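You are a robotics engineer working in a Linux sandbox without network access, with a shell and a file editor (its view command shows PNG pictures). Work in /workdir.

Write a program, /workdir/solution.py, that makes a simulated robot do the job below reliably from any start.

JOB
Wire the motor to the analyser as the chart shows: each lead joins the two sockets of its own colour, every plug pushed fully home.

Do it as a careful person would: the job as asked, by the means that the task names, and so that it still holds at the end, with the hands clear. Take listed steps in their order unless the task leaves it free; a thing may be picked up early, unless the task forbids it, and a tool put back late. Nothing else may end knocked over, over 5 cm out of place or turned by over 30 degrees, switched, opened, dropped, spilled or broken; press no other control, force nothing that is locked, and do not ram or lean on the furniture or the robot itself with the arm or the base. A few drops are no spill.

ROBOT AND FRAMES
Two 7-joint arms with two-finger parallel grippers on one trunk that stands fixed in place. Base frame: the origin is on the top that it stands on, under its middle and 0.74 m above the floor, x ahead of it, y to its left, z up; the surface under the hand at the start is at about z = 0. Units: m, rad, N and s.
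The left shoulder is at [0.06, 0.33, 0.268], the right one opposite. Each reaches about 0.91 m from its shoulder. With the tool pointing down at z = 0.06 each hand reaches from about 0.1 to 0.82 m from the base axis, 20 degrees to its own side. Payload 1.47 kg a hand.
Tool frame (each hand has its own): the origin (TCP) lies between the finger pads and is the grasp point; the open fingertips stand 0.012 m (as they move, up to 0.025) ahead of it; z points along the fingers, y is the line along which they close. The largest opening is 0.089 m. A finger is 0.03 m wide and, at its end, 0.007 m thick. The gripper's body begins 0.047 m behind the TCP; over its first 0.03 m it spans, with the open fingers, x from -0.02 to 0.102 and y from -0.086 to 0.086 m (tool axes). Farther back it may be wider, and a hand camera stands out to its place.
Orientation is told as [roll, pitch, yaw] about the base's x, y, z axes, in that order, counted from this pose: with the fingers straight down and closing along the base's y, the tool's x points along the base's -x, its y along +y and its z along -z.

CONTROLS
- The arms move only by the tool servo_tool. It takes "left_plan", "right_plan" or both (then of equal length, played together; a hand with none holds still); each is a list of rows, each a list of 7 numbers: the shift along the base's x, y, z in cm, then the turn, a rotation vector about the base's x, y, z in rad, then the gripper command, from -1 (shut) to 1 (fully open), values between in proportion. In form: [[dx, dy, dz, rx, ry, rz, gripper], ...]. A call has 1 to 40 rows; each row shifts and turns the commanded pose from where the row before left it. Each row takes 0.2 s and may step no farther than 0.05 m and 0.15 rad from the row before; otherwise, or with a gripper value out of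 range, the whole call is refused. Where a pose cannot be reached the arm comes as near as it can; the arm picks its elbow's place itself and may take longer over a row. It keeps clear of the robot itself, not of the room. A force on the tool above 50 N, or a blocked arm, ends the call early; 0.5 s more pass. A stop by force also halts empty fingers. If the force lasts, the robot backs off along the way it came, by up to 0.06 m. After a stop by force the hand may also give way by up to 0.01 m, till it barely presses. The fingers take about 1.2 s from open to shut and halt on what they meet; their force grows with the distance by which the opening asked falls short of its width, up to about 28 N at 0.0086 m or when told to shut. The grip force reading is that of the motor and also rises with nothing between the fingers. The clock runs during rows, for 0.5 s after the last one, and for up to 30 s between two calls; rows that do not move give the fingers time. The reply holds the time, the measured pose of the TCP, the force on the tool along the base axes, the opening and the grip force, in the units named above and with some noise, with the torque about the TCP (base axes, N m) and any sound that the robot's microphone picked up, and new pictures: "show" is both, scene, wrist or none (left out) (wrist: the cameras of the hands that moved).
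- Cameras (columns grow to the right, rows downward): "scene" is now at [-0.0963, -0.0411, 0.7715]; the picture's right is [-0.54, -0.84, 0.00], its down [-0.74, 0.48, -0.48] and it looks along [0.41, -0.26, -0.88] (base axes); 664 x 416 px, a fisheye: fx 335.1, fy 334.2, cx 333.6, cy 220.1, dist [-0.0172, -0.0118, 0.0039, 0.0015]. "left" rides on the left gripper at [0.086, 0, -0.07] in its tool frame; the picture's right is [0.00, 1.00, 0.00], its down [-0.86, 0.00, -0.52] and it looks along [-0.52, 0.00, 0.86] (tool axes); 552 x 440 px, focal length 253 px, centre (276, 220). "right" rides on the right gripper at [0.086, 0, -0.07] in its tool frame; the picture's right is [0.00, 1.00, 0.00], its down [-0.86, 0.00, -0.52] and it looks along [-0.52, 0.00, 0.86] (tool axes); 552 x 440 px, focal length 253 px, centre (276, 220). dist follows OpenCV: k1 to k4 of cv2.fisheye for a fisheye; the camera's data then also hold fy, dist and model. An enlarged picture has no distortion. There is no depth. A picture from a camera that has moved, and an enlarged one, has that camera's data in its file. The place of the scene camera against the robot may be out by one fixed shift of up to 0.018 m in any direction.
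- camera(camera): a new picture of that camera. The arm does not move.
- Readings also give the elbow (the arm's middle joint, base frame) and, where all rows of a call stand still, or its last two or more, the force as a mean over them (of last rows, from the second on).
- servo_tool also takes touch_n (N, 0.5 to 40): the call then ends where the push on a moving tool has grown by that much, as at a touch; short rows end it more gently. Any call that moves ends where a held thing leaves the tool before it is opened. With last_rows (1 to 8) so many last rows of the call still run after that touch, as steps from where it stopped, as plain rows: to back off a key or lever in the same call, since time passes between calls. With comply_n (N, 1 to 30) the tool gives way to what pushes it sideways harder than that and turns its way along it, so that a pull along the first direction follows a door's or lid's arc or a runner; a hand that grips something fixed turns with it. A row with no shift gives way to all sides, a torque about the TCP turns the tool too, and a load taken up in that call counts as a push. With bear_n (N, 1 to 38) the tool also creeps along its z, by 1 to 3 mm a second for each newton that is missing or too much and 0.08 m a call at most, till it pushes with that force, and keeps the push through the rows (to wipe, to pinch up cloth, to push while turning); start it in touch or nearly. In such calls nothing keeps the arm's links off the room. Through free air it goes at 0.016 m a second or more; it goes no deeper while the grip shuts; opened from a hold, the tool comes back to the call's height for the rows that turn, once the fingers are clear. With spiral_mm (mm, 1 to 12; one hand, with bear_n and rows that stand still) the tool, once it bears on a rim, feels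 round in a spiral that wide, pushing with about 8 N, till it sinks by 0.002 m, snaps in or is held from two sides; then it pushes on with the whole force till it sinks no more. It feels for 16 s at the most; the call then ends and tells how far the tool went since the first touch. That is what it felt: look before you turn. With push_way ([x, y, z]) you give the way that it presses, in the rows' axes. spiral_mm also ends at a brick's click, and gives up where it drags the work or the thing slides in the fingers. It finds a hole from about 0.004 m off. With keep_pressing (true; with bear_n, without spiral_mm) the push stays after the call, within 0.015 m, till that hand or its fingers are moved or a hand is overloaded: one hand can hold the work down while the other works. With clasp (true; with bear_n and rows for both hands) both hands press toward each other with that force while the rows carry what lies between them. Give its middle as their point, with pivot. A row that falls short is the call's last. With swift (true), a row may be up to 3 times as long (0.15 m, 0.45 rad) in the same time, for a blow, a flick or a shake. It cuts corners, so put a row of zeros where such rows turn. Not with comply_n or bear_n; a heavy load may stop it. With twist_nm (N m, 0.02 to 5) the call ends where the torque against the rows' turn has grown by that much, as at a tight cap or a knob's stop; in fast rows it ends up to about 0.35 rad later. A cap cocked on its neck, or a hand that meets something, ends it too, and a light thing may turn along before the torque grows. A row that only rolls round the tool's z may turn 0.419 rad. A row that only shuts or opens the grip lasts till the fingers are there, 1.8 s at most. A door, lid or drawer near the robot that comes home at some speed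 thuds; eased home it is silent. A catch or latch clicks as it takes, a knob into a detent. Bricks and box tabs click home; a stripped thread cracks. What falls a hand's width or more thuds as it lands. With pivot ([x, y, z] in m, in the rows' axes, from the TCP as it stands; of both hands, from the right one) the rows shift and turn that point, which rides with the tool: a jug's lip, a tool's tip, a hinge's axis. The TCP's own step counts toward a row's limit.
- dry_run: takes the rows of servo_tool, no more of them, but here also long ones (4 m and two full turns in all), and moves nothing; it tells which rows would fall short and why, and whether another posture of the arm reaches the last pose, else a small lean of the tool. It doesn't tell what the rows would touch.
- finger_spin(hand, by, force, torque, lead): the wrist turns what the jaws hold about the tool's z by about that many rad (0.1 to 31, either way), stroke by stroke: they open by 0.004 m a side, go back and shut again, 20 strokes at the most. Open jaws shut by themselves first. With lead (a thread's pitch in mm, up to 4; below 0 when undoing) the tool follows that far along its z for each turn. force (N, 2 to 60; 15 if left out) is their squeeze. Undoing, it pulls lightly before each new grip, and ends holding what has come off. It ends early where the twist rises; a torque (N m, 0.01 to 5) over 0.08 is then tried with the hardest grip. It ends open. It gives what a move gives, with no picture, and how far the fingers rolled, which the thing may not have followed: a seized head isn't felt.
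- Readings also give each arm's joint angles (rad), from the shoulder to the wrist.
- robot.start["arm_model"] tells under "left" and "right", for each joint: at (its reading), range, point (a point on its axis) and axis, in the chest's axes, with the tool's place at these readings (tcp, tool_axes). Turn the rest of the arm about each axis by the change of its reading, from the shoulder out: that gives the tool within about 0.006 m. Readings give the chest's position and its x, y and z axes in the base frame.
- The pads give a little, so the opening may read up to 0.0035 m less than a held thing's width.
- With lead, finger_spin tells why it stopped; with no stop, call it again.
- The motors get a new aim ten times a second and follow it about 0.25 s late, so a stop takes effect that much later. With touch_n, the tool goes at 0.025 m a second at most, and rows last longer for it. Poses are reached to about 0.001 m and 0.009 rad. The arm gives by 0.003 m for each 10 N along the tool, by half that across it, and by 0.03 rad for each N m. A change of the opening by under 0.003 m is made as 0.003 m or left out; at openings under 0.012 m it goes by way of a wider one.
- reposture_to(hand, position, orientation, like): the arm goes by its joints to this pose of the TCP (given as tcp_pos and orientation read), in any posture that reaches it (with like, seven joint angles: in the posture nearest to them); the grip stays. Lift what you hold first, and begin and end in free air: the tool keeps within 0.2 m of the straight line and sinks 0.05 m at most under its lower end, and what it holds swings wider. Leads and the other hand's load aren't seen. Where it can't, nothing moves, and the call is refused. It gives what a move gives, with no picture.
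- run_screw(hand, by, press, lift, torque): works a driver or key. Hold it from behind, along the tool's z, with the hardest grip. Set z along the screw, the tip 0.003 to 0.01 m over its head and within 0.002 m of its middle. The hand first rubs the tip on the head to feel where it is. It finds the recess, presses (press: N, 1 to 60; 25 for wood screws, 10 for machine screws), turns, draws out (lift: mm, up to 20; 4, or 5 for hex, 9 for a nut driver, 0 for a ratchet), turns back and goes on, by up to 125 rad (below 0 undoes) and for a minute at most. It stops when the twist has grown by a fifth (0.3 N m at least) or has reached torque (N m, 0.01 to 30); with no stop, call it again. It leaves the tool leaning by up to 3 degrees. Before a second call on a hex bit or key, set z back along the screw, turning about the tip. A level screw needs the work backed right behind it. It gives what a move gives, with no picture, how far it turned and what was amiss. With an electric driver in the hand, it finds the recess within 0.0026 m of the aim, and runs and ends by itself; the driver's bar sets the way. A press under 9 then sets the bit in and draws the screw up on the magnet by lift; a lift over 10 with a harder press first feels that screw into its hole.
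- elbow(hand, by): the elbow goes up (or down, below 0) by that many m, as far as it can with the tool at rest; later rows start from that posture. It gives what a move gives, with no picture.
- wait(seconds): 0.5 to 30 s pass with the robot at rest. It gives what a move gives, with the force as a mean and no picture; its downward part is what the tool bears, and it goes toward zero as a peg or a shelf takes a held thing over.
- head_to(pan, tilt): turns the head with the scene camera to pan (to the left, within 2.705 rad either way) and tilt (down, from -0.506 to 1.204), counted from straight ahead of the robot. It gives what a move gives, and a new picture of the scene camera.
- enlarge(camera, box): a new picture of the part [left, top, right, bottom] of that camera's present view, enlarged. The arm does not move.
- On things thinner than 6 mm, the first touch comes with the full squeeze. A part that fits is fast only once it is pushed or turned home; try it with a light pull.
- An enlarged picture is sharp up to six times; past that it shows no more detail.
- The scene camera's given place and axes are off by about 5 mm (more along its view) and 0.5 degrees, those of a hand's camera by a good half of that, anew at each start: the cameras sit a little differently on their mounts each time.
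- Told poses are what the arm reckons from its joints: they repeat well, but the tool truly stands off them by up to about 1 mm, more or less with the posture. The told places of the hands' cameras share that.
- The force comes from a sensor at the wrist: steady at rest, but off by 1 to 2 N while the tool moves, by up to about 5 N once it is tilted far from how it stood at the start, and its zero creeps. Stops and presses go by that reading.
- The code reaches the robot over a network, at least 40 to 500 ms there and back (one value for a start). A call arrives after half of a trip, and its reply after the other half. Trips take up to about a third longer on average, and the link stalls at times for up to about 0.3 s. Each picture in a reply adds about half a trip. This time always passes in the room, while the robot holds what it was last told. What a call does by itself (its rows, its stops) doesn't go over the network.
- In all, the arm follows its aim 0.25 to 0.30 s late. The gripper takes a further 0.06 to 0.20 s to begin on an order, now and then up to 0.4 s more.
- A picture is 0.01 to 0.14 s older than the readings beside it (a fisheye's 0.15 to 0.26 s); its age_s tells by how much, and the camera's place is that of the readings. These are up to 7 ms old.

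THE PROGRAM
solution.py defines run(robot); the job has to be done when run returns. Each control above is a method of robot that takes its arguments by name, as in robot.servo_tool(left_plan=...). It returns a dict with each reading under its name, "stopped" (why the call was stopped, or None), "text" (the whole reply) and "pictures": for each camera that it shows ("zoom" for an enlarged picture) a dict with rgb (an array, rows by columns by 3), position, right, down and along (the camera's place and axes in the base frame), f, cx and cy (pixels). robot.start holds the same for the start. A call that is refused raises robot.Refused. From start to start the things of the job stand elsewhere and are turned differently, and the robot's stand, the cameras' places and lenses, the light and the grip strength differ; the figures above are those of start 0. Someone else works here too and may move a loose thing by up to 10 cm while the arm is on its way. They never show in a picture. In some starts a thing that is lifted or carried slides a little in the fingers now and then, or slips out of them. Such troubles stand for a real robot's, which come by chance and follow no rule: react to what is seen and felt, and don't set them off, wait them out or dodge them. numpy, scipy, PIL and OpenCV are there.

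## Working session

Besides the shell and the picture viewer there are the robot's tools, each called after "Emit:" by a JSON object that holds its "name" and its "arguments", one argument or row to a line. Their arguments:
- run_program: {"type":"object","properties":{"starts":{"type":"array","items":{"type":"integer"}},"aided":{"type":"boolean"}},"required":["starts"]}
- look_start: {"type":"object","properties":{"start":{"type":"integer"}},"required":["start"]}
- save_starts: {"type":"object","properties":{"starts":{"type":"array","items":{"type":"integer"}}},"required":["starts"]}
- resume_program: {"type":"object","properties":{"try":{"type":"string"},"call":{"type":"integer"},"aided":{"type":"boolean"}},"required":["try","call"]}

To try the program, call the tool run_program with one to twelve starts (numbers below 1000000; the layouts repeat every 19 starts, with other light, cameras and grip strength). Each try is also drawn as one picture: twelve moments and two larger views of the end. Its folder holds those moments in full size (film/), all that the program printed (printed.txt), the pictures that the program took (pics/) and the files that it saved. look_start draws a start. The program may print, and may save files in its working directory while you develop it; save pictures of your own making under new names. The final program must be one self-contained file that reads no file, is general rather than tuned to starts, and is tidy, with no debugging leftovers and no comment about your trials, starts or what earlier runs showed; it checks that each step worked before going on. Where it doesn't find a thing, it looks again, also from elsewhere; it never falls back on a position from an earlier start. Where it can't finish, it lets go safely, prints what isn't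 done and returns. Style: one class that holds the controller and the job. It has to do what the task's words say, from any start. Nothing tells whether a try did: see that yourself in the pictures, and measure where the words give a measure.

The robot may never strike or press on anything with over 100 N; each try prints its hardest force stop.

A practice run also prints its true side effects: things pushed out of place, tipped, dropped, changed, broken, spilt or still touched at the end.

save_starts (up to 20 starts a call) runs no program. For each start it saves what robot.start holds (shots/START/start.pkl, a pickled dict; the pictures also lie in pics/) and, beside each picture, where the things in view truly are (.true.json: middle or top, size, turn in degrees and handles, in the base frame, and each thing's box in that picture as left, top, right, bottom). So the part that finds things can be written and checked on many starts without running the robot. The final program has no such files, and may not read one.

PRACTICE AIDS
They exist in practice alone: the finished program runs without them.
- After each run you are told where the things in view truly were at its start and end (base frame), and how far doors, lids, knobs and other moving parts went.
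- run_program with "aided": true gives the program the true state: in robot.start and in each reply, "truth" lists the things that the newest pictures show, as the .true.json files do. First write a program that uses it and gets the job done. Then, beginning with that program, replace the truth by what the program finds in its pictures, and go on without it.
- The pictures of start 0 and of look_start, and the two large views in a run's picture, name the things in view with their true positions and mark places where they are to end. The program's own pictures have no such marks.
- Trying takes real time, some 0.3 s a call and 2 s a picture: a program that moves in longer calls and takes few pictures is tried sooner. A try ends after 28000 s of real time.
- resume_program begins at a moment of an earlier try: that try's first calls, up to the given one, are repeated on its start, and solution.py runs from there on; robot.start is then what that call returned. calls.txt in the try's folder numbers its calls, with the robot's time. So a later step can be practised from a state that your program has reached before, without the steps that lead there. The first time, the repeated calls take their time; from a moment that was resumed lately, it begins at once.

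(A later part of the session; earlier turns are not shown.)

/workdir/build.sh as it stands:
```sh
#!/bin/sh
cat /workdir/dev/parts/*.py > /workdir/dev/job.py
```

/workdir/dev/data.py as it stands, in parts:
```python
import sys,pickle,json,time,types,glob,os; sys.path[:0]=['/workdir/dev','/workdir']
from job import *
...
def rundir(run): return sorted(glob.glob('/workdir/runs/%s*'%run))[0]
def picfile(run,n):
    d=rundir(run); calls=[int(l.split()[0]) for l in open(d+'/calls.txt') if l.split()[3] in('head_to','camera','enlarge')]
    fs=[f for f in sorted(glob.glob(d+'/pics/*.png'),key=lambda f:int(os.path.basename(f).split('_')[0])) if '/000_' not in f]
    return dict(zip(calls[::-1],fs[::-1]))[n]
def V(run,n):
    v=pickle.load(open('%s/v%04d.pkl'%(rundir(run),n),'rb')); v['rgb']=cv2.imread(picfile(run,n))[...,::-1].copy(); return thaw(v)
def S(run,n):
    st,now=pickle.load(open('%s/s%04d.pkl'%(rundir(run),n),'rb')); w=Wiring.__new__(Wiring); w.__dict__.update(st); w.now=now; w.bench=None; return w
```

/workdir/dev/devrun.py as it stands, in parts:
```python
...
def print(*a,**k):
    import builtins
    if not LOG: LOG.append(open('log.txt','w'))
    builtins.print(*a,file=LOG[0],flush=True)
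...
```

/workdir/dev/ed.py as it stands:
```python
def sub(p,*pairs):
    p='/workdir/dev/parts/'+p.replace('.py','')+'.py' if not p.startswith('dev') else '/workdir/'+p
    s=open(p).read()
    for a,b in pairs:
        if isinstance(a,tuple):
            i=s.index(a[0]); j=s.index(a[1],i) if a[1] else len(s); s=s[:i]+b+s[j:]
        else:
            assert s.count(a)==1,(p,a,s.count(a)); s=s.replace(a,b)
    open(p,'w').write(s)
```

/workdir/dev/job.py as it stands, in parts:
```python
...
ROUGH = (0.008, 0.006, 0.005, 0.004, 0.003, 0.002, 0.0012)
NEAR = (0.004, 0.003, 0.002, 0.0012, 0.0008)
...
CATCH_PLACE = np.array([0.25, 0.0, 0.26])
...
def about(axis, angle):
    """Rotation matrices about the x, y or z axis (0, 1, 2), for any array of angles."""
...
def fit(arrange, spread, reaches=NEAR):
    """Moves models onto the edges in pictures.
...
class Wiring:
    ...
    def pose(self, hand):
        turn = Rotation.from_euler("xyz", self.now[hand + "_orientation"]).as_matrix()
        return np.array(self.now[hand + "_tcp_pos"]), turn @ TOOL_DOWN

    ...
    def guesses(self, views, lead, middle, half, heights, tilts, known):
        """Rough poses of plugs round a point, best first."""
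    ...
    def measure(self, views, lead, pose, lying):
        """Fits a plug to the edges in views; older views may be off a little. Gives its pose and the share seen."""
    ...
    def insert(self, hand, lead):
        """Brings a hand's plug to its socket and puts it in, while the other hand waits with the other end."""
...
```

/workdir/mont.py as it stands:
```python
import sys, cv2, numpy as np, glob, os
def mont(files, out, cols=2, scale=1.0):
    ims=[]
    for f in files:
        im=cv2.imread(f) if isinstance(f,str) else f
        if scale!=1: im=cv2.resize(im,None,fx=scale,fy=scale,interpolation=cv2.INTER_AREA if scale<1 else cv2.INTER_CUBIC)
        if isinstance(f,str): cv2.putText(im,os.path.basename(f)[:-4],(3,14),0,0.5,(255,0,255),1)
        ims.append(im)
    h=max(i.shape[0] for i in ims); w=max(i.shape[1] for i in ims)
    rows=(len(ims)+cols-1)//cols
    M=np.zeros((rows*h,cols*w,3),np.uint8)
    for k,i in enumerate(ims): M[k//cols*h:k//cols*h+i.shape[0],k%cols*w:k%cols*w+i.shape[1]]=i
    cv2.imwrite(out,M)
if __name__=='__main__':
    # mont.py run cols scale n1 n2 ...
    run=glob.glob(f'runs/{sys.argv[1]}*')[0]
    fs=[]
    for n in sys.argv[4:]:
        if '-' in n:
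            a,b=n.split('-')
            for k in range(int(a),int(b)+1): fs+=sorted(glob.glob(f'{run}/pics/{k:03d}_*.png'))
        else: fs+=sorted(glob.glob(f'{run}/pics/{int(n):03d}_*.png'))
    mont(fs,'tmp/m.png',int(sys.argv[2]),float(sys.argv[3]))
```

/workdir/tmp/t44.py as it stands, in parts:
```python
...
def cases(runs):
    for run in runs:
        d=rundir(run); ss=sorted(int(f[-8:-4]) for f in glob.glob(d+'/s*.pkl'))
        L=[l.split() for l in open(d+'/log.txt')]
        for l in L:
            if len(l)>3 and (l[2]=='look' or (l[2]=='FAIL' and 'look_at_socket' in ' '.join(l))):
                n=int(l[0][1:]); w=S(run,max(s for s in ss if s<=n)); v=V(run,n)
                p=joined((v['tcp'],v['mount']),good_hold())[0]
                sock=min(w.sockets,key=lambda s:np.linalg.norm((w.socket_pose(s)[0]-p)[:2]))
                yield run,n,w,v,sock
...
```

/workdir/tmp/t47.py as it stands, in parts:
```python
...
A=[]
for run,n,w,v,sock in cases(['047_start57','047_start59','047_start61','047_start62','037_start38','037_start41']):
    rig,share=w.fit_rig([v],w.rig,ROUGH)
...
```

View /workdir/tmp/m.png

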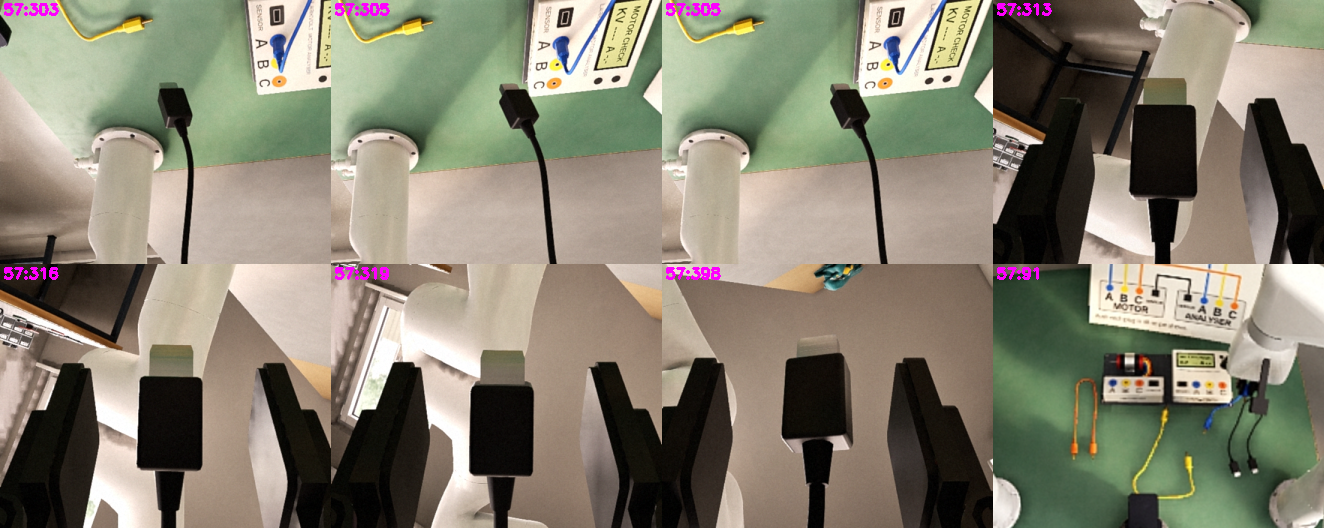

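```bash
cd /workdir; python3 - <<'E'
import sys; sys.path.insert(0,'/workdir/dev')
from ed import sub
sub('50_find',("def measure(self, views, lead, pose, lying):","def measure(self, views, lead, pose, lying=False, reaches=NEAR):"),("x, shares = fit(arrange, spread)","x, shares = fit(arrange, spread, reaches)"))
E
./build.sh; cat > tmp/t48.py <<'E'
import sys; sys.path[:0]=['/workdir/dev','/workdir/tmp']
from data import *
import re
def true(v,lead,pose):
    T=[t for t in v['truth'] if 'plug' in t['name'] and t['name'].startswith(lead.replace('black','sensor'))]
    c=pose[0]-pose[1][:,2]*(0.0125 if lead=='black' else 0.01); t=min(T,key=lambda t:np.linalg.norm(c-t['centre'])); return (c-t['centre'])*1000
out=[]
for run in ['047_start57','047_start59','047_start61','047_start62','043']:
    d=rundir(run); Z=[int(l.split()[0]) for l in open(d+'/calls.txt') if l.split()[3]=='enlarge']; ss=sorted(int(f[-8:-4]) for f in glob.glob(d+'/s*.pkl'))
    for l in open(d+'/log.txt'):
        l=l.split()
        if len(l)<3: continue
        if l[2]=='==' and len(l)>3: lead=l[3]
        if l[2]=='hanging': hn=int(l[0][1:])
        if l[2]=='close':
            w=S(run,max(s for s in ss if s<=hn)); views=[V(run,n) for n in [z for z in Z if z<=hn][-3:]]; close=V(run,min(z for z in Z if z>hn))
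            heights = CATCH_PLACE[2] + np.arange(-0.08, 0.08, 0.004)
            found = [w.measure(views, lead, (place, axes @ about(2, roll)), False) for place, axes in w.guesses(views[:2], lead, CATCH_PLACE, (0.09, 0.09), heights, (0.7, 1.1, 1.5), [])[:2] for roll in (np.arange(4) * np.pi / 4 if lead == "black" else (0,))]
            b=max(found,key=lambda f:sum(f[1]))[0]
            p1,s1=w.measure(views,lead,b); p2,s2=w.measure(views,lead,b,False,ROUGH); p3,s3=w.measure([close,*views],lead,p2,False,ROUGH[2:])
            e=[true(views[-1],lead,p) for p in (p1,p2,p3)]
            if np.abs(e[0]-e[1]).max()>1.2 or np.abs(e[2]-e[1]).max()>1.5 or min(s3)<0.4: print(run[-2:],hn,lead[:3],*[x.round(1) for x in e],np.round(s1,1),np.round(s2,1),np.round(s3,1),flush=True)
            out.append(np.r_[e[0],e[1],e[2],s3[0]])
print(np.sqrt((np.array(out)**2).mean(0)).round(2),np.min(out,0)[-1])
E
python3 tmp/t48.py
```

```text
57 47 yel [-3.4 -1.2  0.9] [-3.4 -1.3  0.9] [-3.3 -2.2  0.1] [0.8 0.7 0.4] [0.8 0.7 0.4] [0.5 0.8 0.7 0.4]
57 104 blu [-3.1 -2.   0.3] [-3.3 -2.5 -0.1] [-3.4 -1.7  1.1] [0.5 0.7 0.4] [0.5 0.7 0.4] [0.6 0.5 0.7 0.4]
57 308 bla [-4.7 -5.8 -5.4] [-3.4 -2.1 -1.9] [-3.3 -2.1 -1.4] [0.7 0.7 0.3] [0.6 0.6 0.4] [0.7 0.6 0.6 0.4]
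57 393 bla [-3.5 -1.4 -0.9] [-3.6 -1.6 -1. ] [-3.  -3.3  0.1] [0.6 0.7 0.6] [0.6 0.7 0.6] [0.6 0.6 0.7 0.6]
57 978 yel [-3.5 -1.8  0.3] [-3.5 -1.8  0.3] [-3.5 -1.4 -0.6] [0.7 0.6 0.4] [0.7 0.6 0.4] [0.3 0.7 0.7 0.4]
57 1178 yel [-2.3 -0.3 -0.1] [-2.3 -0.3 -0.1] [-2.  -1.6 -0.1] [0.8 0.8 0.4] [0.8 0.8 0.3] [0.3 0.8 0.8 0.4]
59 84 yel [ 0.4 -0.5  0.3] [ 0.4 -0.5  0.3] [-1.2 -1.3  0.2] [0.9 0.9 0.8] [0.9 0.9 0.8] [0.9 0.9 0.9 0.8]
59 494 bla [0.2 0.3 0.4] [0.2 0.4 0.4] [-0.6 -2.1  1. ] [0.7 0.8 0.7] [0.7 0.8 0.7] [0.7 0.7 0.8 0.7]
59 687 blu [-0.6 -0.2  0.1] [-0.6 -0.2  0.1] [-2.4 -0.5 -0. ] [0.9 0.9 0.8] [0.9 0.9 0.8] [0.8 0.9 0.9 0.8]
59 876 blu [ 0.  -1.1  1.7] [ 0.  -1.1  1.7] [-1.6 -1.4  0.7] [0.8 0.6 0.8] [0.8 0.7 0.8] [0.7 0.8 0.7 0.8]
59 1052 blu [ 0.5 -1.   1.9] [ 0.4 -1.   1.9] [-1.3 -1.8  0.5] [0.5 0.6 0.6] [0.5 0.6 0.7] [0.6 0.5 0.6 0.6]
61 204 yel [0.4 0.  0.8] [0.4 0.1 0.8] [ 0.3  2.  -0.1] [0.8 0.9 0.7] [0.8 0.9 0.7] [0.8 0.8 0.8 0.7]
62 110 yel [-0.9  0.1 -0.8] [-0.9  0.1 -0.8] [-0.8  1.9 -0.4] [0.7 0.6 0.5] [0.7 0.6 0.5] [0.5 0.7 0.6 0.5]
43 617 ora [-1.6 -0.9 -1.2] [-1.6 -0.9 -1.2] [-1.7 -0.8  0.5] [0.7 0.7 0.7] [0.7 0.7 0.7] [0.9 0.7 0.7 0.7]
[1.97 1.53 1.37 1.93 1.29 1.1  1.94 1.58 0.76 0.7 ] 0.2844992143070469
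```

```bash
cd /workdir; ls; ls dev dev/parts; wc -l dev/parts/*.py; cat build.sh; cat solution.py
```

```text
__pycache__
build.sh
ca.py
dev
fk.sh
fl.py
l.sh
lg.sh
mont.py
ov.py
pics
runs
sc.py
shots
show.py
solution.py
start0
tmp
dev:
__pycache__
data.py
devrun.py
ed.py
fake.py
job.py
kin.py
kin0.py
lib0.py
lib1.py
off.py
parts
vis0.py

dev/parts:
00_head.py
05_things.py
10_geometry.py
12_views.py
14_vision.py
16_plugs.py
20_class.py
30_arm.py
40_look.py
45_survey.py
50_find.py
55_plan.py
58_lead.py
60_handle.py
70_job.py
   56 dev/parts/00_head.py
   65 dev/parts/05_things.py
  105 dev/parts/10_geometry.py
   25 dev/parts/12_views.py
  224 dev/parts/14_vision.py
  119 dev/parts/16_plugs.py
   30 dev/parts/20_class.py
  242 dev/parts/30_arm.py
   33 dev/parts/40_look.py
  110 dev/parts/45_survey.py
  143 dev/parts/50_find.py
  127 dev/parts/55_plan.py
  157 dev/parts/58_lead.py
  154 dev/parts/60_handle.py
   82 dev/parts/70_job.py
 1672 total
#!/bin/sh
cat /workdir/dev/parts/*.py > /workdir/dev/job.py
import sys; sys.path.insert(0,'/workdir/dev'); import devrun
def run(robot): devrun.go(robot,setbacks=5)
```

```bash
cd /workdir; cat dev/parts/00_head.py dev/parts/05_things.py dev/parts/10_geometry.py dev/parts/12_views.py
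```

```text
"""Wires the motor to the analyser: every lead into the two sockets of its colour."""
from itertools import islice, permutations, product
from types import SimpleNamespace

import cv2
import numpy as np
from scipy.spatial.transform import Rotation

HANDS = ("left", "right")
UP = np.array([0.0, 0.0, 1.0])
STILL = np.zeros(6)

# How hard the arm holds the tool against a push from below and from the side (N/m).
STIFFNESS, SIDE_STIFFNESS = 2700, 8000

# The arm at zero angles, from its shoulder.
MIRROR = {"left": -1.0, "right": 1.0}
ELBOW = np.array([0.0525, 0.0, 0.293])
WRIST = np.array([-0.025, 0.0, 0.6355])
TCP = np.array([-0.101, 0.0, 0.8823])
JOINT_POINTS = np.array([[0, 0, 0], [0, 0, 0], [0, 0, 0], ELBOW, WRIST, WRIST, TCP])
TOOL_AT_ZERO = np.diag([-1.0, -1.0, 1.0])
TOOL_DOWN = np.diag([-1.0, 1.0, -1.0])
PARKED = np.array([0.5, -0.2, -0.45, 1.7, -0.1, 1.65, -1.5])

# Balls that fill the links (link, x, y, z, radius) and the gripper's body (tool x, y, z, radius).
LINK_BALLS = np.array([
    [0, 0, 0, -0.245, 0.065], [0, 0, 0, -0.19, 0.052], [0, 0, 0, -0.14, 0.052],
    [1, 0, 0, -0.08, 0.054], [1, 0, 0, 0, 0.056], [1, 0, 0.05, 0, 0.052],
    [2, 0, 0.09, 0, 0.055], [2, 0, 0.09, 0.06, 0.052], [2, 0, 0.085, 0.125, 0.055],
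    [2, 0, 0.01, 0.135, 0.054], [2, 0, 0, 0.19, 0.05],
    [3, 0.015, 0, 0.24, 0.052], [3, 0.0525, 0, 0.293, 0.054],
    [4, 0.0525, -0.075, 0.293, 0.052], [4, 0.015, -0.075, 0.345, 0.05],
    [4, -0.025, -0.07, 0.395, 0.052], [4, -0.025, -0.01, 0.41, 0.048],
    [5, -0.025, 0, 0.47, 0.044], [5, -0.025, -0.01, 0.52, 0.046],
    [5, -0.025, -0.045, 0.575, 0.04], [5, -0.025, -0.055, 0.6355, 0.044],
    [6, -0.025, 0, 0.6355, 0.046], [6, -0.101, 0, 0.62, 0.046],
    [6, -0.09, 0, 0.665, 0.048], [6, -0.101, 0, 0.71, 0.043]])
HAND_BALLS = np.array([
    [0, 0.018, -0.135, 0.039], [0, -0.018, -0.135, 0.039], [0, 0.022, -0.1, 0.036], [0, -0.022, -0.1, 0.036],
    [0, 0.024, -0.068, 0.033], [0, -0.024, -0.068, 0.033], [0, 0.05, -0.165, 0.012], [0, -0.05, -0.165, 0.012],
    [-0.046, 0, -0.095, 0.018], [-0.046, 0, -0.11, 0.018], [0.093, 0, -0.082, 0.021], [0.06, 0, -0.105, 0.014],
    [0, 0.055, -0.045, 0.014], [0, -0.055, -0.045, 0.014], [0, 0.03, -0.028, 0.016], [0, -0.03, -0.028, 0.016]])
BULK = np.vstack([HAND_BALLS, [0, 0, -0.18, 0.055], [0, 0, -0.26, 0.065]])
BALL_LINK = np.r_[LINK_BALLS[:, 0].astype(int), np.full(len(HAND_BALLS), 7)]
BALL_RADIUS = np.r_[LINK_BALLS[:, 4], HAND_BALLS[:, 3]]
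BALL_MARGIN = np.where(BALL_LINK < 7, 0.02, 0.006)
SELF_PAIRS = np.nonzero((BALL_LINK[:, None] <= 2) & (BALL_LINK[None, :] >= 5))

# The gripper: the middles of the pads' round tip corners, and balls that fill a finger (y from its pad).
FULL_WIDTH = 0.0888
PAD_CORNERS = np.array([[-0.011, 0.0, 0.021], [0.011, 0.0, 0.021]])
FINGER_BALLS = np.array([[x, 0.0045, z, 0.0045] for x in (-0.011, 0, 0.011) for z in (0.021, 0.012, 0.002, -0.01)]
                        + [[0, 0.008, z, 0.009] for z in (0.003, -0.008)])
CAMERA_PLACE = np.array([0.086, 0.0, -0.07])

# The camera post between the arms, and the height below which cords may arch.
POST_BOXES = [((-0.05, -0.05, 0), (0.045, 0.05, 0.05)), ((-0.1, -0.035, 0.05), (0.068, 0.035, 0.115)),
              ((-0.16, -0.035, 0.1), (0.02, 0.035, 0.9))]
CORD_HEIGHT = 0.16

# The rig, from the middle of its foot: x away from the row of sockets, y toward the motor.
FACE = 0.044
ROW = -0.037
ROUND_SOCKETS = {"motor": (0.125, 0.095, 0.065), "analyser": (-0.064, -0.094, -0.124)}
FLAT_SOCKETS = {"motor": 0.0325, "analyser": -0.032}
RIG_BOXES = [((-0.072, -0.155, 0), (0.072, 0.155, 0.008)), ((-0.063, -0.146, 0), (0.06, 0.146, FACE)),
             ((0.005, 0.05, 0), (0.06, 0.15, 0.053))]

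# The chart: half its width, the length of its board, and how far that leans back.
CHART_HALF, CHART_LENGTH, CHART_LEAN = 0.21, 0.283, 0.36

# Hue of each paint in degrees: where it starts, is sure, stops being sure and ends.
HUES = {"blue": (190, 203, 240, 255), "yellow": (37, 43, 64, 74), "orange": (4, 10, 33, 39),
        "gold": (15, 28, 62, 80), "green": (85, 105, 170, 185)}
PHASES = ("blue", "yellow", "orange")

LEADS = ("yellow", "black", "blue", "orange")
PIN = {"black": 0.009, "blue": 0.014, "yellow": 0.014, "orange": 0.014}

# A plug in its socket: body and boot.
STANDING_BOXES = [((-0.0065, -0.0075, 0), (0.0065, 0.0075, 0.024)), ((-0.004, -0.004, 0), (0.004, 0.004, 0.036))]

# Each hand serves the block on its own side.
BLOCK = {"left": "motor", "right": "analyser"}
OTHER = {"left": "right", "right": "left"}
SIDE = {"left": 1.0, "right": -1.0}

# Places round the rig, in its axes, at which a lost plug is looked for.
HIDING_PLACES = np.array([(-0.1, 0.1, 0), (-0.1, -0.1, 0), (0.05, 0.2, 0), (0.05, -0.2, 0), (0.08, 0, 0),
                          (-0.15, 0.3, 0), (-0.15, -0.3, 0)])

# How far edges are looked for, step by step, from a rough and from a good guess.
ROUGH = (0.008, 0.006, 0.005, 0.004, 0.003, 0.002, 0.0012)
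NEAR = (0.004, 0.003, 0.002, 0.0012, 0.0008)

# The grip for putting a plug in: the angle between fingers and pin, and the TCP in the plug's axes.
SLANT = 0.61
GRIP_PLACE = np.array([0.011, 0.0, -0.031])

# Where the free plug of a lifted lead is to hang, and the room that it and its cord take.
CATCH_PLACE = np.array([0.25, 0.0, 0.26])
HANGING_BOX = (-0.01, -0.01, -0.02), (0.01, 0.01, 0.22)
TIPPING_PLACE = np.array([0.3, 0.25, 0.52])

# A hand's swing is the direction of its camera's side, from straight ahead toward its own side. These are the range
# in which it catches with ease, and the swings for holding a lead and for looking at it that are tried in turn.
CATCH_SWINGS = (0.9, 1.5)
FIRST_SWINGS = ((0, 1.4), (-0.6, 1.0), (0.3, 1.7))

# Heights of the TCP: at the end of a lift, when crossing the row of sockets, and when waiting behind it.
LIFTED, CROSSING, WAITING = 0.42, 0.27, 0.18

# The distance between two hands on one lead at which the cord is slack and the hands are clear of each other.
SPAN = 0.22

# How far across the row from where a hole is seen the pin is tried, one after the other.
DITHER = (0, 0.0013, -0.0013, 0.0026, -0.0026, 0.0039, -0.0039, 0.0006, -0.0006)

AMPLE = 0.006
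MOST_SETBACKS = 12

def unit(v):
    v = np.asarray(v, float)
    return v / np.maximum(np.linalg.norm(v, axis=-1, keepdims=True), 1e-12)


def about(axis, angle):
    """Rotation matrices about the x, y or z axis (0, 1, 2), for any array of angles."""
    angle = np.asarray(angle, float)
    out = np.zeros(angle.shape + (3, 3))
    i, j = (axis + 1) % 3, (axis + 2) % 3
    out[..., axis, axis] = 1
    out[..., i, i] = out[..., j, j] = np.cos(angle)
    out[..., j, i] = np.sin(angle)
    out[..., i, j] = -out[..., j, i]
    return out


def apply(R, v):
    return (R @ np.asarray(v, float)[..., None])[..., 0]


def turned(vector):
    return Rotation.from_rotvec(vector).as_matrix()


def turn_between(a, b):
    return Rotation.from_matrix(b @ a.T).as_rotvec()


def joined(outer, inner):
    """The pose `inner`, given in the axes of the pose `outer`, in those that `outer` is given in."""
    return outer[0] + outer[1] @ inner[0], outer[1] @ inner[1]


def inverse(pose):
    return -pose[1].T @ pose[0], pose[1].T


def raised(pose, height):
    return pose[0] + height * UP, pose[1]


def above(pose, height):
    return np.r_[pose[0][:2], height], pose[1]


def between(start, end, part):
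    return start[0] + part * (end[0] - start[0]), turned(part * turn_between(start[1], end[1])) @ start[1]


def wrapped(angle):
    return (angle + np.pi) % (2 * np.pi) - np.pi


def beyond(values, limits):
    return values - np.clip(values, *limits)


def heading(v):
    return np.arctan2(v[1], v[0])


def tool_axes(yaw, lean):
    """Fingers leaning toward the camera's side, which faces the robot at yaw 0."""
    return about(2, yaw) @ about(1, lean) @ TOOL_DOWN


def nearest_hands(point):
    return HANDS if point[1] > 0 else HANDS[::-1]


def best_of(plans):
    """The first plan with ample room, else the roomiest one that has any."""
    best = None
    for plan in plans:
        if plan.room > (best.room + 0.002 if best else 0):
            best = plan
            if best.room > AMPLE:
                break
    return best


def box(low, high, origin=(0, 0, 0), axes=np.eye(3)):
    low, high = np.array(low, float), np.array(high, float)
    return origin + axes @ (low + high) / 2, axes, (high - low) / 2


def box_gap(points, boxes):
    """Signed distance from each point to the nearest box."""
    gap = np.full(points.shape[:-1], np.inf)
    for centre, axes, half in boxes:
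        out = np.abs((points - centre) @ axes) - half
        gap = np.minimum(gap, np.sqrt((np.maximum(out, 0) ** 2).sum(-1)) + np.minimum(out.max(-1), 0))
    return gap


def steps(poses, shift, turn):
    """The straight way through the poses in short steps, without the first pose."""
    out = []
    for start, end in zip(poses, poses[1:]):
        length = max(np.linalg.norm(end[0] - start[0]) / shift, np.linalg.norm(turn_between(start[1], end[1])) / turn)
        n = int(np.ceil(max(length, 1e-6)))
        out += [between(start, end, part) for part in np.arange(1, n + 1) / n]
    return out

def project(view, points):
    x, y, z = np.moveaxis((points - view["position"]) @ view["axes"], -1, 0)
    if view.get("model") == "fisheye":
        r = np.maximum(np.hypot(x, y), 1e-9)
        angle = np.arctan2(r, z)
        scale = angle * np.polyval(np.r_[view["dist"][::-1], 1], angle ** 2) / r
    else:
        scale = 1 / np.maximum(z, 1e-6)
    return np.stack([view["f"] * x * scale + view["cx"], view.get("fy", view["f"]) * y * scale + view["cy"]], -1)


def corrected(view, error):
    """The view with its camera shifted and turned on its mount."""
    mount = view["mount"]
    return dict(view, position=view["position"] + mount @ error[:3], axes=turned(mount @ error[3:]) @ view["axes"])


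def sample(view, points, image=None):
    """What the picture shows at points of the room; NaN outside the picture."""
    uv = (project(view, points) - 0.5).astype(np.float32).reshape(-1, points.shape[-2], 2)
    image = view["image"] if image is None else image
    out = cv2.remap(image, np.clip(uv, -9, 9999), None, cv2.INTER_LINEAR, borderValue=(np.nan,) * 3)
    return out.reshape(points.shape[:-1] + image.shape[2:])
```

```bash
cd /workdir; cat dev/parts/14_vision.py dev/parts/16_plugs.py
```

```text
def ramp(value, start, end):
    return np.clip((value - start) / (end - start), 0, 1)


def paint(colours, name):
    """How surely colours (red, green, blue from 0 to 1) are of a paint; 0 where nothing is seen."""
    flat = np.nan_to_num(colours, nan=1.0).astype(np.float32).reshape(-1, 1, 3)
    hue, saturation, value = cv2.cvtColor(flat, cv2.COLOR_RGB2HSV).reshape(-1, 3).T.reshape((3,) + colours.shape[:-1])

    def hued(name):
        a, b, c, d = HUES[name]
        return ramp(hue, a, b) * ramp(hue, d, c)

    green = hued("green") * ramp(saturation, 0.08, 0.2) * ramp(saturation * value, 0.02, 0.05)
    vivid = ramp(saturation, 0.3, 0.5) * ramp(saturation * value, 0.1, 0.2)
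    if name == "green":
        return green
    if name == "black":
        return ramp(value, 0.5, 0.33) * (1 - green) * (1 - vivid)
    if name == "silver":
        return ramp(value, 0.08, 0.2) * (1 - green) * (1 - vivid)
    if name == "white":
        return ramp(value, 0.4, 0.6) * ramp(saturation, 0.3, 0.18)
    if name == "vivid":
        return vivid * (1 - green)
    if name == "gold":
        return hued(name) * ramp(saturation, 0.1, 0.3)
    return hued(name) * vivid


def levelled(rgb):
    """A picture's colours as if it were exposed for the green table."""
    image = np.float32(rgb) / 255
    coarse = image[::6, ::6]
    table = coarse[paint(coarse, "green") > 0.8][:, 1]
    return image * float(np.clip(0.45 / np.median(table), 0.5, 1.6)) if len(table) > 100 else image


def circle(corners):
    angles = (np.arange(corners) + 0.5) * 2 * np.pi / corners
    return np.column_stack([np.cos(angles), np.sin(angles)])


def oblong(half_x, half_y, rounding):
    return np.sign(circle(12)) * (half_x - rounding, half_y - rounding) + rounding * circle(12)


def solid(*sections):
    """The corners of a convex part from its cross-sections, each a z and an outline."""
    return np.array([(x, y, z) for z, outline in sections for x, y in outline])


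def plug_parts(lead):
    """A plug's body, boot and pin from the middle of its shoulder, z along the pin and y across its wider side."""
    boot = solid((-0.0342, 0.00285 * circle(12)), (-0.024, 0.0043 * circle(12))), lead
    if lead == "black":
        body, end, tongue = oblong(0.006, 0.0085, 0.0012), oblong(0.0051, 0.0076, 0.0006), oblong(0.00225, 0.006, 0.0003)
        return [(solid((-0.024, end), (-0.023, body), (-0.001, body), (0, end)), lead), boot,
                (solid((0, tongue), (0.0075, tongue), (0.009, tongue * (0.6, 0.9))), "silver")]
    body, pin = 0.00704 * circle(8), 0.0018 * circle(12)
    return [(solid((-0.0242, 0.74 * body), (-0.022, body), (-0.0012, body), (0, 0.9 * body)), lead), boot,
            (solid((0, pin), (0.0118, pin), (0.0137, 0.68 * pin)), "gold")]


def telling_parts(lead):
    """Two sets of parts that show where a held plug is. A black plug's rear face gleams and is left out."""
    body, boot, pin = plug_parts(lead)
    if lead != "black":
        return [body, boot, pin], [pin]
    front = np.maximum(body[0], (-1, -1, -0.014)), lead
    return [front, pin], [front]


def socket_marks(y, flat):
    """The rim and the hole of the socket at a place along the row."""
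    rim = oblong(0.008, 0.0118, 0.002) if flat else 0.0098 * circle(24)
    hole = oblong(0.0026, 0.0066, 0.0002) if flat else 0.0023 * circle(12)
    return (solid((FACE, rim + (ROW, y))), "black" if flat else "ring"), (solid((FACE, hole + (ROW, y))), "hole")


def rig_parts():
    """The marks on the rig's white faces: sockets, keys and display."""
    sockets = [socket_marks(y, False)[0] for places in ROUND_SOCKETS.values() for y in places]
    sockets += [socket_marks(y, True)[0] for y in FLAT_SOCKETS.values()]
    marks = [0.005 * circle(16) + (x, -0.128) for x in (0.0195, 0.0415)] + [oblong(0.0205, 0.046, 0.0001) + (0.031, -0.066)]
    return sockets + [(solid((FACE, mark)), "black") for mark in marks]


def outline(view, parts, pose):
    """Points on a thing's outline in a view: their places on the thing, outward normals and parts' numbers."""
    p, R = pose
    pixel = np.linalg.norm(p - view["position"]) / view["f"]
    hulls = []
    for corners, _ in parts:
        uv = project(view, corners @ R.T + p).clip(-1e4, 1e4).astype(np.float32)
        order = cv2.convexHull(uv, returnPoints=False)[:, 0]
        way = np.roll(uv[order], -1, 0) - uv[order]
        hulls.append((corners[order], uv[order], np.linalg.norm(way, axis=1), unit(way)[:, ::-1] * (1, -1)))
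    found = []
    for k, (corners, uv, length, normal) in enumerate(hulls):
        ends = np.cumsum(length)
        at = np.arange(0.5, ends[-1], max(0.001 / pixel, 1.5))
        side = np.searchsorted(ends, at)
        back = ((ends[side] - at) / np.maximum(length[side], 1e-9))[:, None]
        after = (side + 1) % len(uv)
        spots = uv[after] + back * (uv[side] - uv[after])
        clear = np.ones(len(at), bool)
        for _, other, _, outward in hulls[:k] + hulls[k + 1:]:
            clear &= (spots @ outward.T - (other * outward).sum(1)).max(1) > 0.0004 / pixel
        points = corners[after] + back * (corners[side] - corners[after])
        found.append((points[clear], normal[side][clear], np.full(clear.sum(), k)))
    return [np.concatenate(column) for column in zip(*found)]


def is_edge(inner, outer, name):
    """How well the colours on both sides fit the edge of a paint. A socket's ring may be pale with glare."""
    if name == "ring":
        tint = np.linalg.norm(unit(inner + 0.05) - unit(outer + 0.05), axis=-1)
        return ramp(tint, 0.03, 0.09) * (1 - paint(outer, "vivid"))
    darker = ramp(outer.sum(-1) / (inner.sum(-1) + 0.03), 1.2, 1.8)
    if name == "hole":
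        return darker
    differs = 1 - (0.6 if name in ("gold", "silver") else 0.95) * paint(outer, name)
    return paint(inner, name) * np.maximum(differs, darker * (name == "black"))


def edges(view, parts, pose, reach):
    """Looks across a thing's outline for its true edge. Gives points, normals, the edge's pixels and its strength."""
    points, normals, part = outline(view, parts, pose)
    placed = points @ pose[1].T + pose[0]
    uv = project(view, placed)
    seen = ((uv > 3) & (uv < np.array(view["image"].shape[1::-1]) - 3)).all(1)
    points, normals, part, uv = points[seen], normals[seen], part[seen], uv[seen]
    if not seen.any():
        return points, normals, uv, np.zeros(0), 1.0
    pixel = np.linalg.norm(placed[seen] - view["position"], axis=1).mean() / view["f"]
    step = max(reach / pixel / 10, 0.5)
    span, half = max(int(reach / pixel / step), 3), int(np.clip(np.ceil(1.5 / step), 2, 3))
    across = np.arange(-span - half, span + half + 1) * step
    grid = (uv[:, None, None] - 0.5 + across[:, None, None] * normals[:, None, None]
            + max(step, 0.7) * np.array([[-1], [0], [1]]) * (normals[:, ::-1] * (1, -1))[:, None, None])
    profile = cv2.remap(view["image"], grid.astype(np.float32).reshape(len(uv), -1, 2), None, cv2.INTER_LINEAR,
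                        borderMode=cv2.BORDER_REPLICATE).reshape(len(uv), -1, 3, 3).mean(2)
    window = np.lib.stride_tricks.sliding_window_view(profile, half, axis=1).mean(-1)
    inner, outer = window[:, :-half - 1], window[:, half + 1:]
    change = np.linalg.norm(inner - outer, axis=-1) / np.clip((inner + outer).mean(-1) + 0.2, 0, 1)
    gate = np.zeros_like(change)
    for name in {name for _, name in parts}:
        mine = np.isin(part, [k for k, (_, other) in enumerate(parts) if other == name])
        if mine.any():
            gate[mine] = is_edge(inner[mine], outer[mine], name)
    near = cv2.dilate(gate, np.ones((1, 3)))
    peak = change >= cv2.dilate(change, np.ones((1, 3)))
    strength = near * peak * ramp(change, 0.02, 0.2)
    rows = np.arange(len(uv))
    best = (strength * np.exp(-0.5 * np.linspace(-1, 1, 2 * span + 1) ** 2))[:, 1:-1].argmax(1) + 1
    before, top, after = (change[rows, best + k] for k in (-1, 0, 1))
    offset = best - span + np.clip(0.5 * (before - after) / np.minimum(before - 2 * top + after, -1e-6), -0.5, 0.5)
    return points, normals, uv + step * offset[:, None] * normals, strength[rows, best], pixel


def fit(arrange, spread, reaches=NEAR):
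    """Moves models onto the edges in pictures.

    arrange(x) lists (view, parts, pose) for the parameters x, which are near zero within `spread`.
    Gives x and, for each entry of the list, the share of its outline that was found in place.
    """
    spread = np.asarray(spread, float)
    x = np.zeros(len(spread))
    for reach in reaches:
        matches = [edges(*entry, reach) for entry in arrange(x)]

        def misses(x):
            return np.concatenate([
                ((project(view, points @ R.T + p) - found) * normals).sum(1) * pixel
                for (view, _, (p, R)), (points, normals, found, _, pixel) in zip(arrange(x), matches)])

        miss = misses(x)
        slope = np.column_stack([(misses(x + 1e-3 * nudge) - miss) / 1e-3 for nudge in np.diag(spread)])
        strength = np.concatenate([m[3] for m in matches])
        noise = np.concatenate([np.full(len(m[3]), 0.00015 + 0.3 * m[4]) for m in matches])
        change = np.zeros(len(x))
        scale = np.maximum(0.25 * reach, noise)
        for _ in range(8):
            weight = 0.15 * strength / (scale * noise) / (1 + ((miss + slope @ change) / scale) ** 2)
            change = -np.linalg.solve(slope.T * weight @ slope + np.eye(len(x)), slope.T @ (weight * miss) + x / spread)
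        x = x + change * spread
    good = strength * np.exp(-0.5 * ((miss + slope @ change) / (1.3 * noise)) ** 2)
    shares = np.split(good, np.cumsum([len(m[3]) for m in matches])[:-1])
    return x, [share.sum() / max(len(share), 40) for share in shares]


def nudged(pose, x):
    """A pose shifted by x[:3] and turned by x[3:6], both along its own axes."""
    return pose[0] + pose[1] @ x[:3], pose[1] @ turned(x[3:6])


def stencil(res, *patches):
    """A pattern from patches (x from, x to, y from, y to, value); later ones cover earlier ones."""
    reach = np.abs(np.array(patches)[:, :4]).reshape(-1, 2, 2).max((0, 2))
    x, y = np.meshgrid(*(np.arange(-n, n + 1) * res for n in np.ceil(reach / res)), indexing="ij")
    pattern = np.zeros(x.shape, np.float32)
    for x0, x1, y0, y1, value in patches:
        pattern[(x >= x0) & (x <= x1) & (y >= y0) & (y <= y1)] = value
    return np.where(pattern > 0, pattern / pattern[pattern > 0].sum(), pattern / -pattern[pattern < 0].sum())


def level_grid(middle, half, res):
    x, y = np.meshgrid(*(np.arange(-h, h, res) for h in half), indexing="ij")
    return np.stack([x, y, 0 * x], -1) + middle


def search(plan, pattern, yaws):
    """For each cell of a plan, the best score of a pattern turned about its middle, and the yaw of that."""
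    size = int(np.hypot(*pattern.shape)) // 2 * 2 + 1
    scores = []
    for yaw in yaws:
        warp = cv2.getRotationMatrix2D((np.array(pattern.shape[::-1]) - 1) / 2, np.degrees(yaw), 1)
        warp[:, 2] += (size - np.array(pattern.shape[::-1])) / 2
        kernel = cv2.warpAffine(pattern, warp, (size, size))
        scores.append(cv2.filter2D(plan.astype(np.float32), -1, kernel, borderType=cv2.BORDER_CONSTANT))
    return np.max(scores, 0), np.asarray(yaws)[np.argmax(scores, 0)]


def plug_axes(direction, roll=0.0):
    """Axes of a plug whose pin points that way: x upward, y level but for the roll."""
    across = unit(np.cross(direction, UP + 1e-6))
    return np.column_stack([np.cross(across, direction), across, direction]) @ about(2, roll)


def pin_down(swing):
    """Axes of an upright plug whose x, the side of the hand that holds it, is swung from straight ahead."""
    return about(2, swing) @ np.diag([1, -1, -1])


def good_hold():
    """A plug's pose in the tool's axes, in the grip for putting it in."""
    return inverse((GRIP_PLACE, about(1, -SLANT)))


def free_end(tool, held):
    """About where the free plug of a lead hangs: the cord leaves the held one backward and arches down."""
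    p, R = joined(tool, held)
    outward = unit(-R[:, 2] * (1, 1, 0))
    return p + 0.06 * outward - (0.335 + 0.06 * R[2, 2]) * UP


def faced(plug, swing):
    """An upright plug turned about its pin till its x is swung so far from straight ahead."""
    p, R = plug
    across = unit(np.cross(R[:, 2], pin_down(swing)[:, 0]))
    return p, np.column_stack([np.cross(across, R[:, 2]), across, R[:, 2]])


def catching_way(plug, most=0.5):
    """The tool's poses before and at a hanging plug. The hand follows the plug's lean only so far."""
    p, R = plug
    lean, roll = np.arcsin(R[2, :2])
    axes = R @ about(1, -beyond(lean, (-most, 0.1))) @ about(0, beyond(roll, (-most - 0.25, most + 0.25)))
    place, tool = joined((p + 0.016 * (axes - R)[:, 2], axes), inverse(good_hold()))
    return [(place + 0.1 * axes[:, 0], tool), (place, tool)]


def facings(hand, lead, plug):
    """The swings from which a hanging plug can be gripped, and what its lean counts against each.

    A pin that leans toward the hand counts most, because its cord then bends into the hand's way.
    """
    swings = np.arange(-0.5, 3.5, 0.15)
    if lead == "black":
        swings = SIDE[hand] * heading(plug[1][:, 0]) % np.pi + np.pi * np.arange(-1, 2)
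    leans = np.array([faced(plug, SIDE[hand] * swing)[1][2, 0] for swing in swings])
    return swings, 7 * np.maximum(leans - 0.07, 0) + 3 * np.maximum(-0.38 - leans, 0)


def pitch_of(axes):
    """The angle between the fingers and the pin of a plug whose axes are given in the tool's."""
    return np.arctan2(axes[0, 2], axes[2, 2])


def seen_slide(view, lead, plug):
    """How far ahead of a pose's shoulder a plug's body is seen to end, and how clearly."""
    along = np.arange(-0.018, 0.0151, 0.0005)
    spots = np.array([[(0.0055, y, z) for z in along] for y in (-0.004, 0.004)])
    colours = np.nan_to_num(sample(view, plug[0] + spots @ plug[1].T), nan=1.0)
    bright = colours.max(-1) + 0.02
    if lead == "black":
        body = paint(colours, lead) * ramp(bright / np.median(bright[:, :20]), 2.6, 1.6)
    else:
        body = paint(colours / (bright + 0.1)[..., None], lead)
    ends = np.convolve(body.mean(0), np.r_[-np.ones(8) / 8, np.ones(16) / 16], "valid")
    return along[16 + ends.argmax()] - 0.00025, ends.max()


def rest_height(parts, axes):
    return -min((corners @ axes[2]).min() for corners, _ in parts)


def is_lying(lead, plug):
    return plug[0][2] - rest_height(plug_parts(lead), plug[1]) < 0.007


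def distinct(finds, pose_of=lambda find: find):
    """The finds without those that repeat the plug of an earlier one."""
    bodies = [p - 0.012 * R[:, 2] for p, R in map(pose_of, finds)]
    return [find for k, find in enumerate(finds) if all(np.linalg.norm(bodies[k] - b) > 0.011 for b in bodies[:k])]


def finger_hulls(width):
    """Convex parts of the gripper that its own camera sees, in tool axes."""
    hulls = [[(x, y, z) for x in (-0.04, 0.036) for y in (-0.06, 0.06) for z in (-0.06, -0.04)]]
    for side in (-1, 1):
        inner = width / 2 - 0.001
        finger = [(inner, -0.02), (inner, 0.026), (inner + 0.01, 0.026), (inner + 0.017, 0.02), (inner + 0.02, -0.03)]
        links = [(inner, -0.012), (inner + 0.02, -0.012), (0.088, -0.05), (0.01, -0.05)]
        hulls += [[(x, side * y, z) for x in (-0.017, 0.017) for y, z in part] for part in (finger, links)]
    return [np.array(hull) for hull in hulls]


def box_corners(centre, axes, half):
    return centre + np.array([(x, y, z) for x in (-1, 1) for y in (-1, 1) for z in (-1, 1)]) * half @ axes.T


def likeness(maps, lead, middles, directions):
    """How well plugs with these body middles and pin directions agree with the paint maps of views."""
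    half = 0.0085 if lead == "black" else 0.0065
    pin = 0.004 if lead == "black" else 0.0
    inside = [(s, t * half) for s in (-0.009, -0.003, 0.003, 0.009) for t in (-0.65, 0, 0.65)]
    inside += [(-0.015, -0.002), (-0.015, 0.002), (-0.019, 0), (-0.023, 0), (-0.028, 0)]
    outside = [(s, t * (half + 0.003)) for s in (-0.009, 0, 0.009) for t in (-1, 1)]
    outside += [(s, t) for s in (-0.019, 0.017, 0.021) for t in (-0.006, 0.006)] + [(0.031, 0), (0.035, 0)]
    metal = [(s, t * pin) for s in (0.016, 0.019) for t in (-1, 1)]
    s, t = np.array(inside + outside + metal).T
    a, b = len(inside), len(inside) + len(outside)
    score = 0
    for view, colours in maps:
        side = unit(np.cross(directions, middles - view["position"]))
        points = middles[:, None] + s[:, None] * directions[:, None] + t[:, None] * side[:, None]
        seen = np.nan_to_num(sample(view, points, colours))
        score = score + seen[:, :a, 0].mean(1) - seen[:, a:b, 0].mean(1) + 0.25 * seen[:, b:, 1].mean(1)
    return score / len(maps)
```

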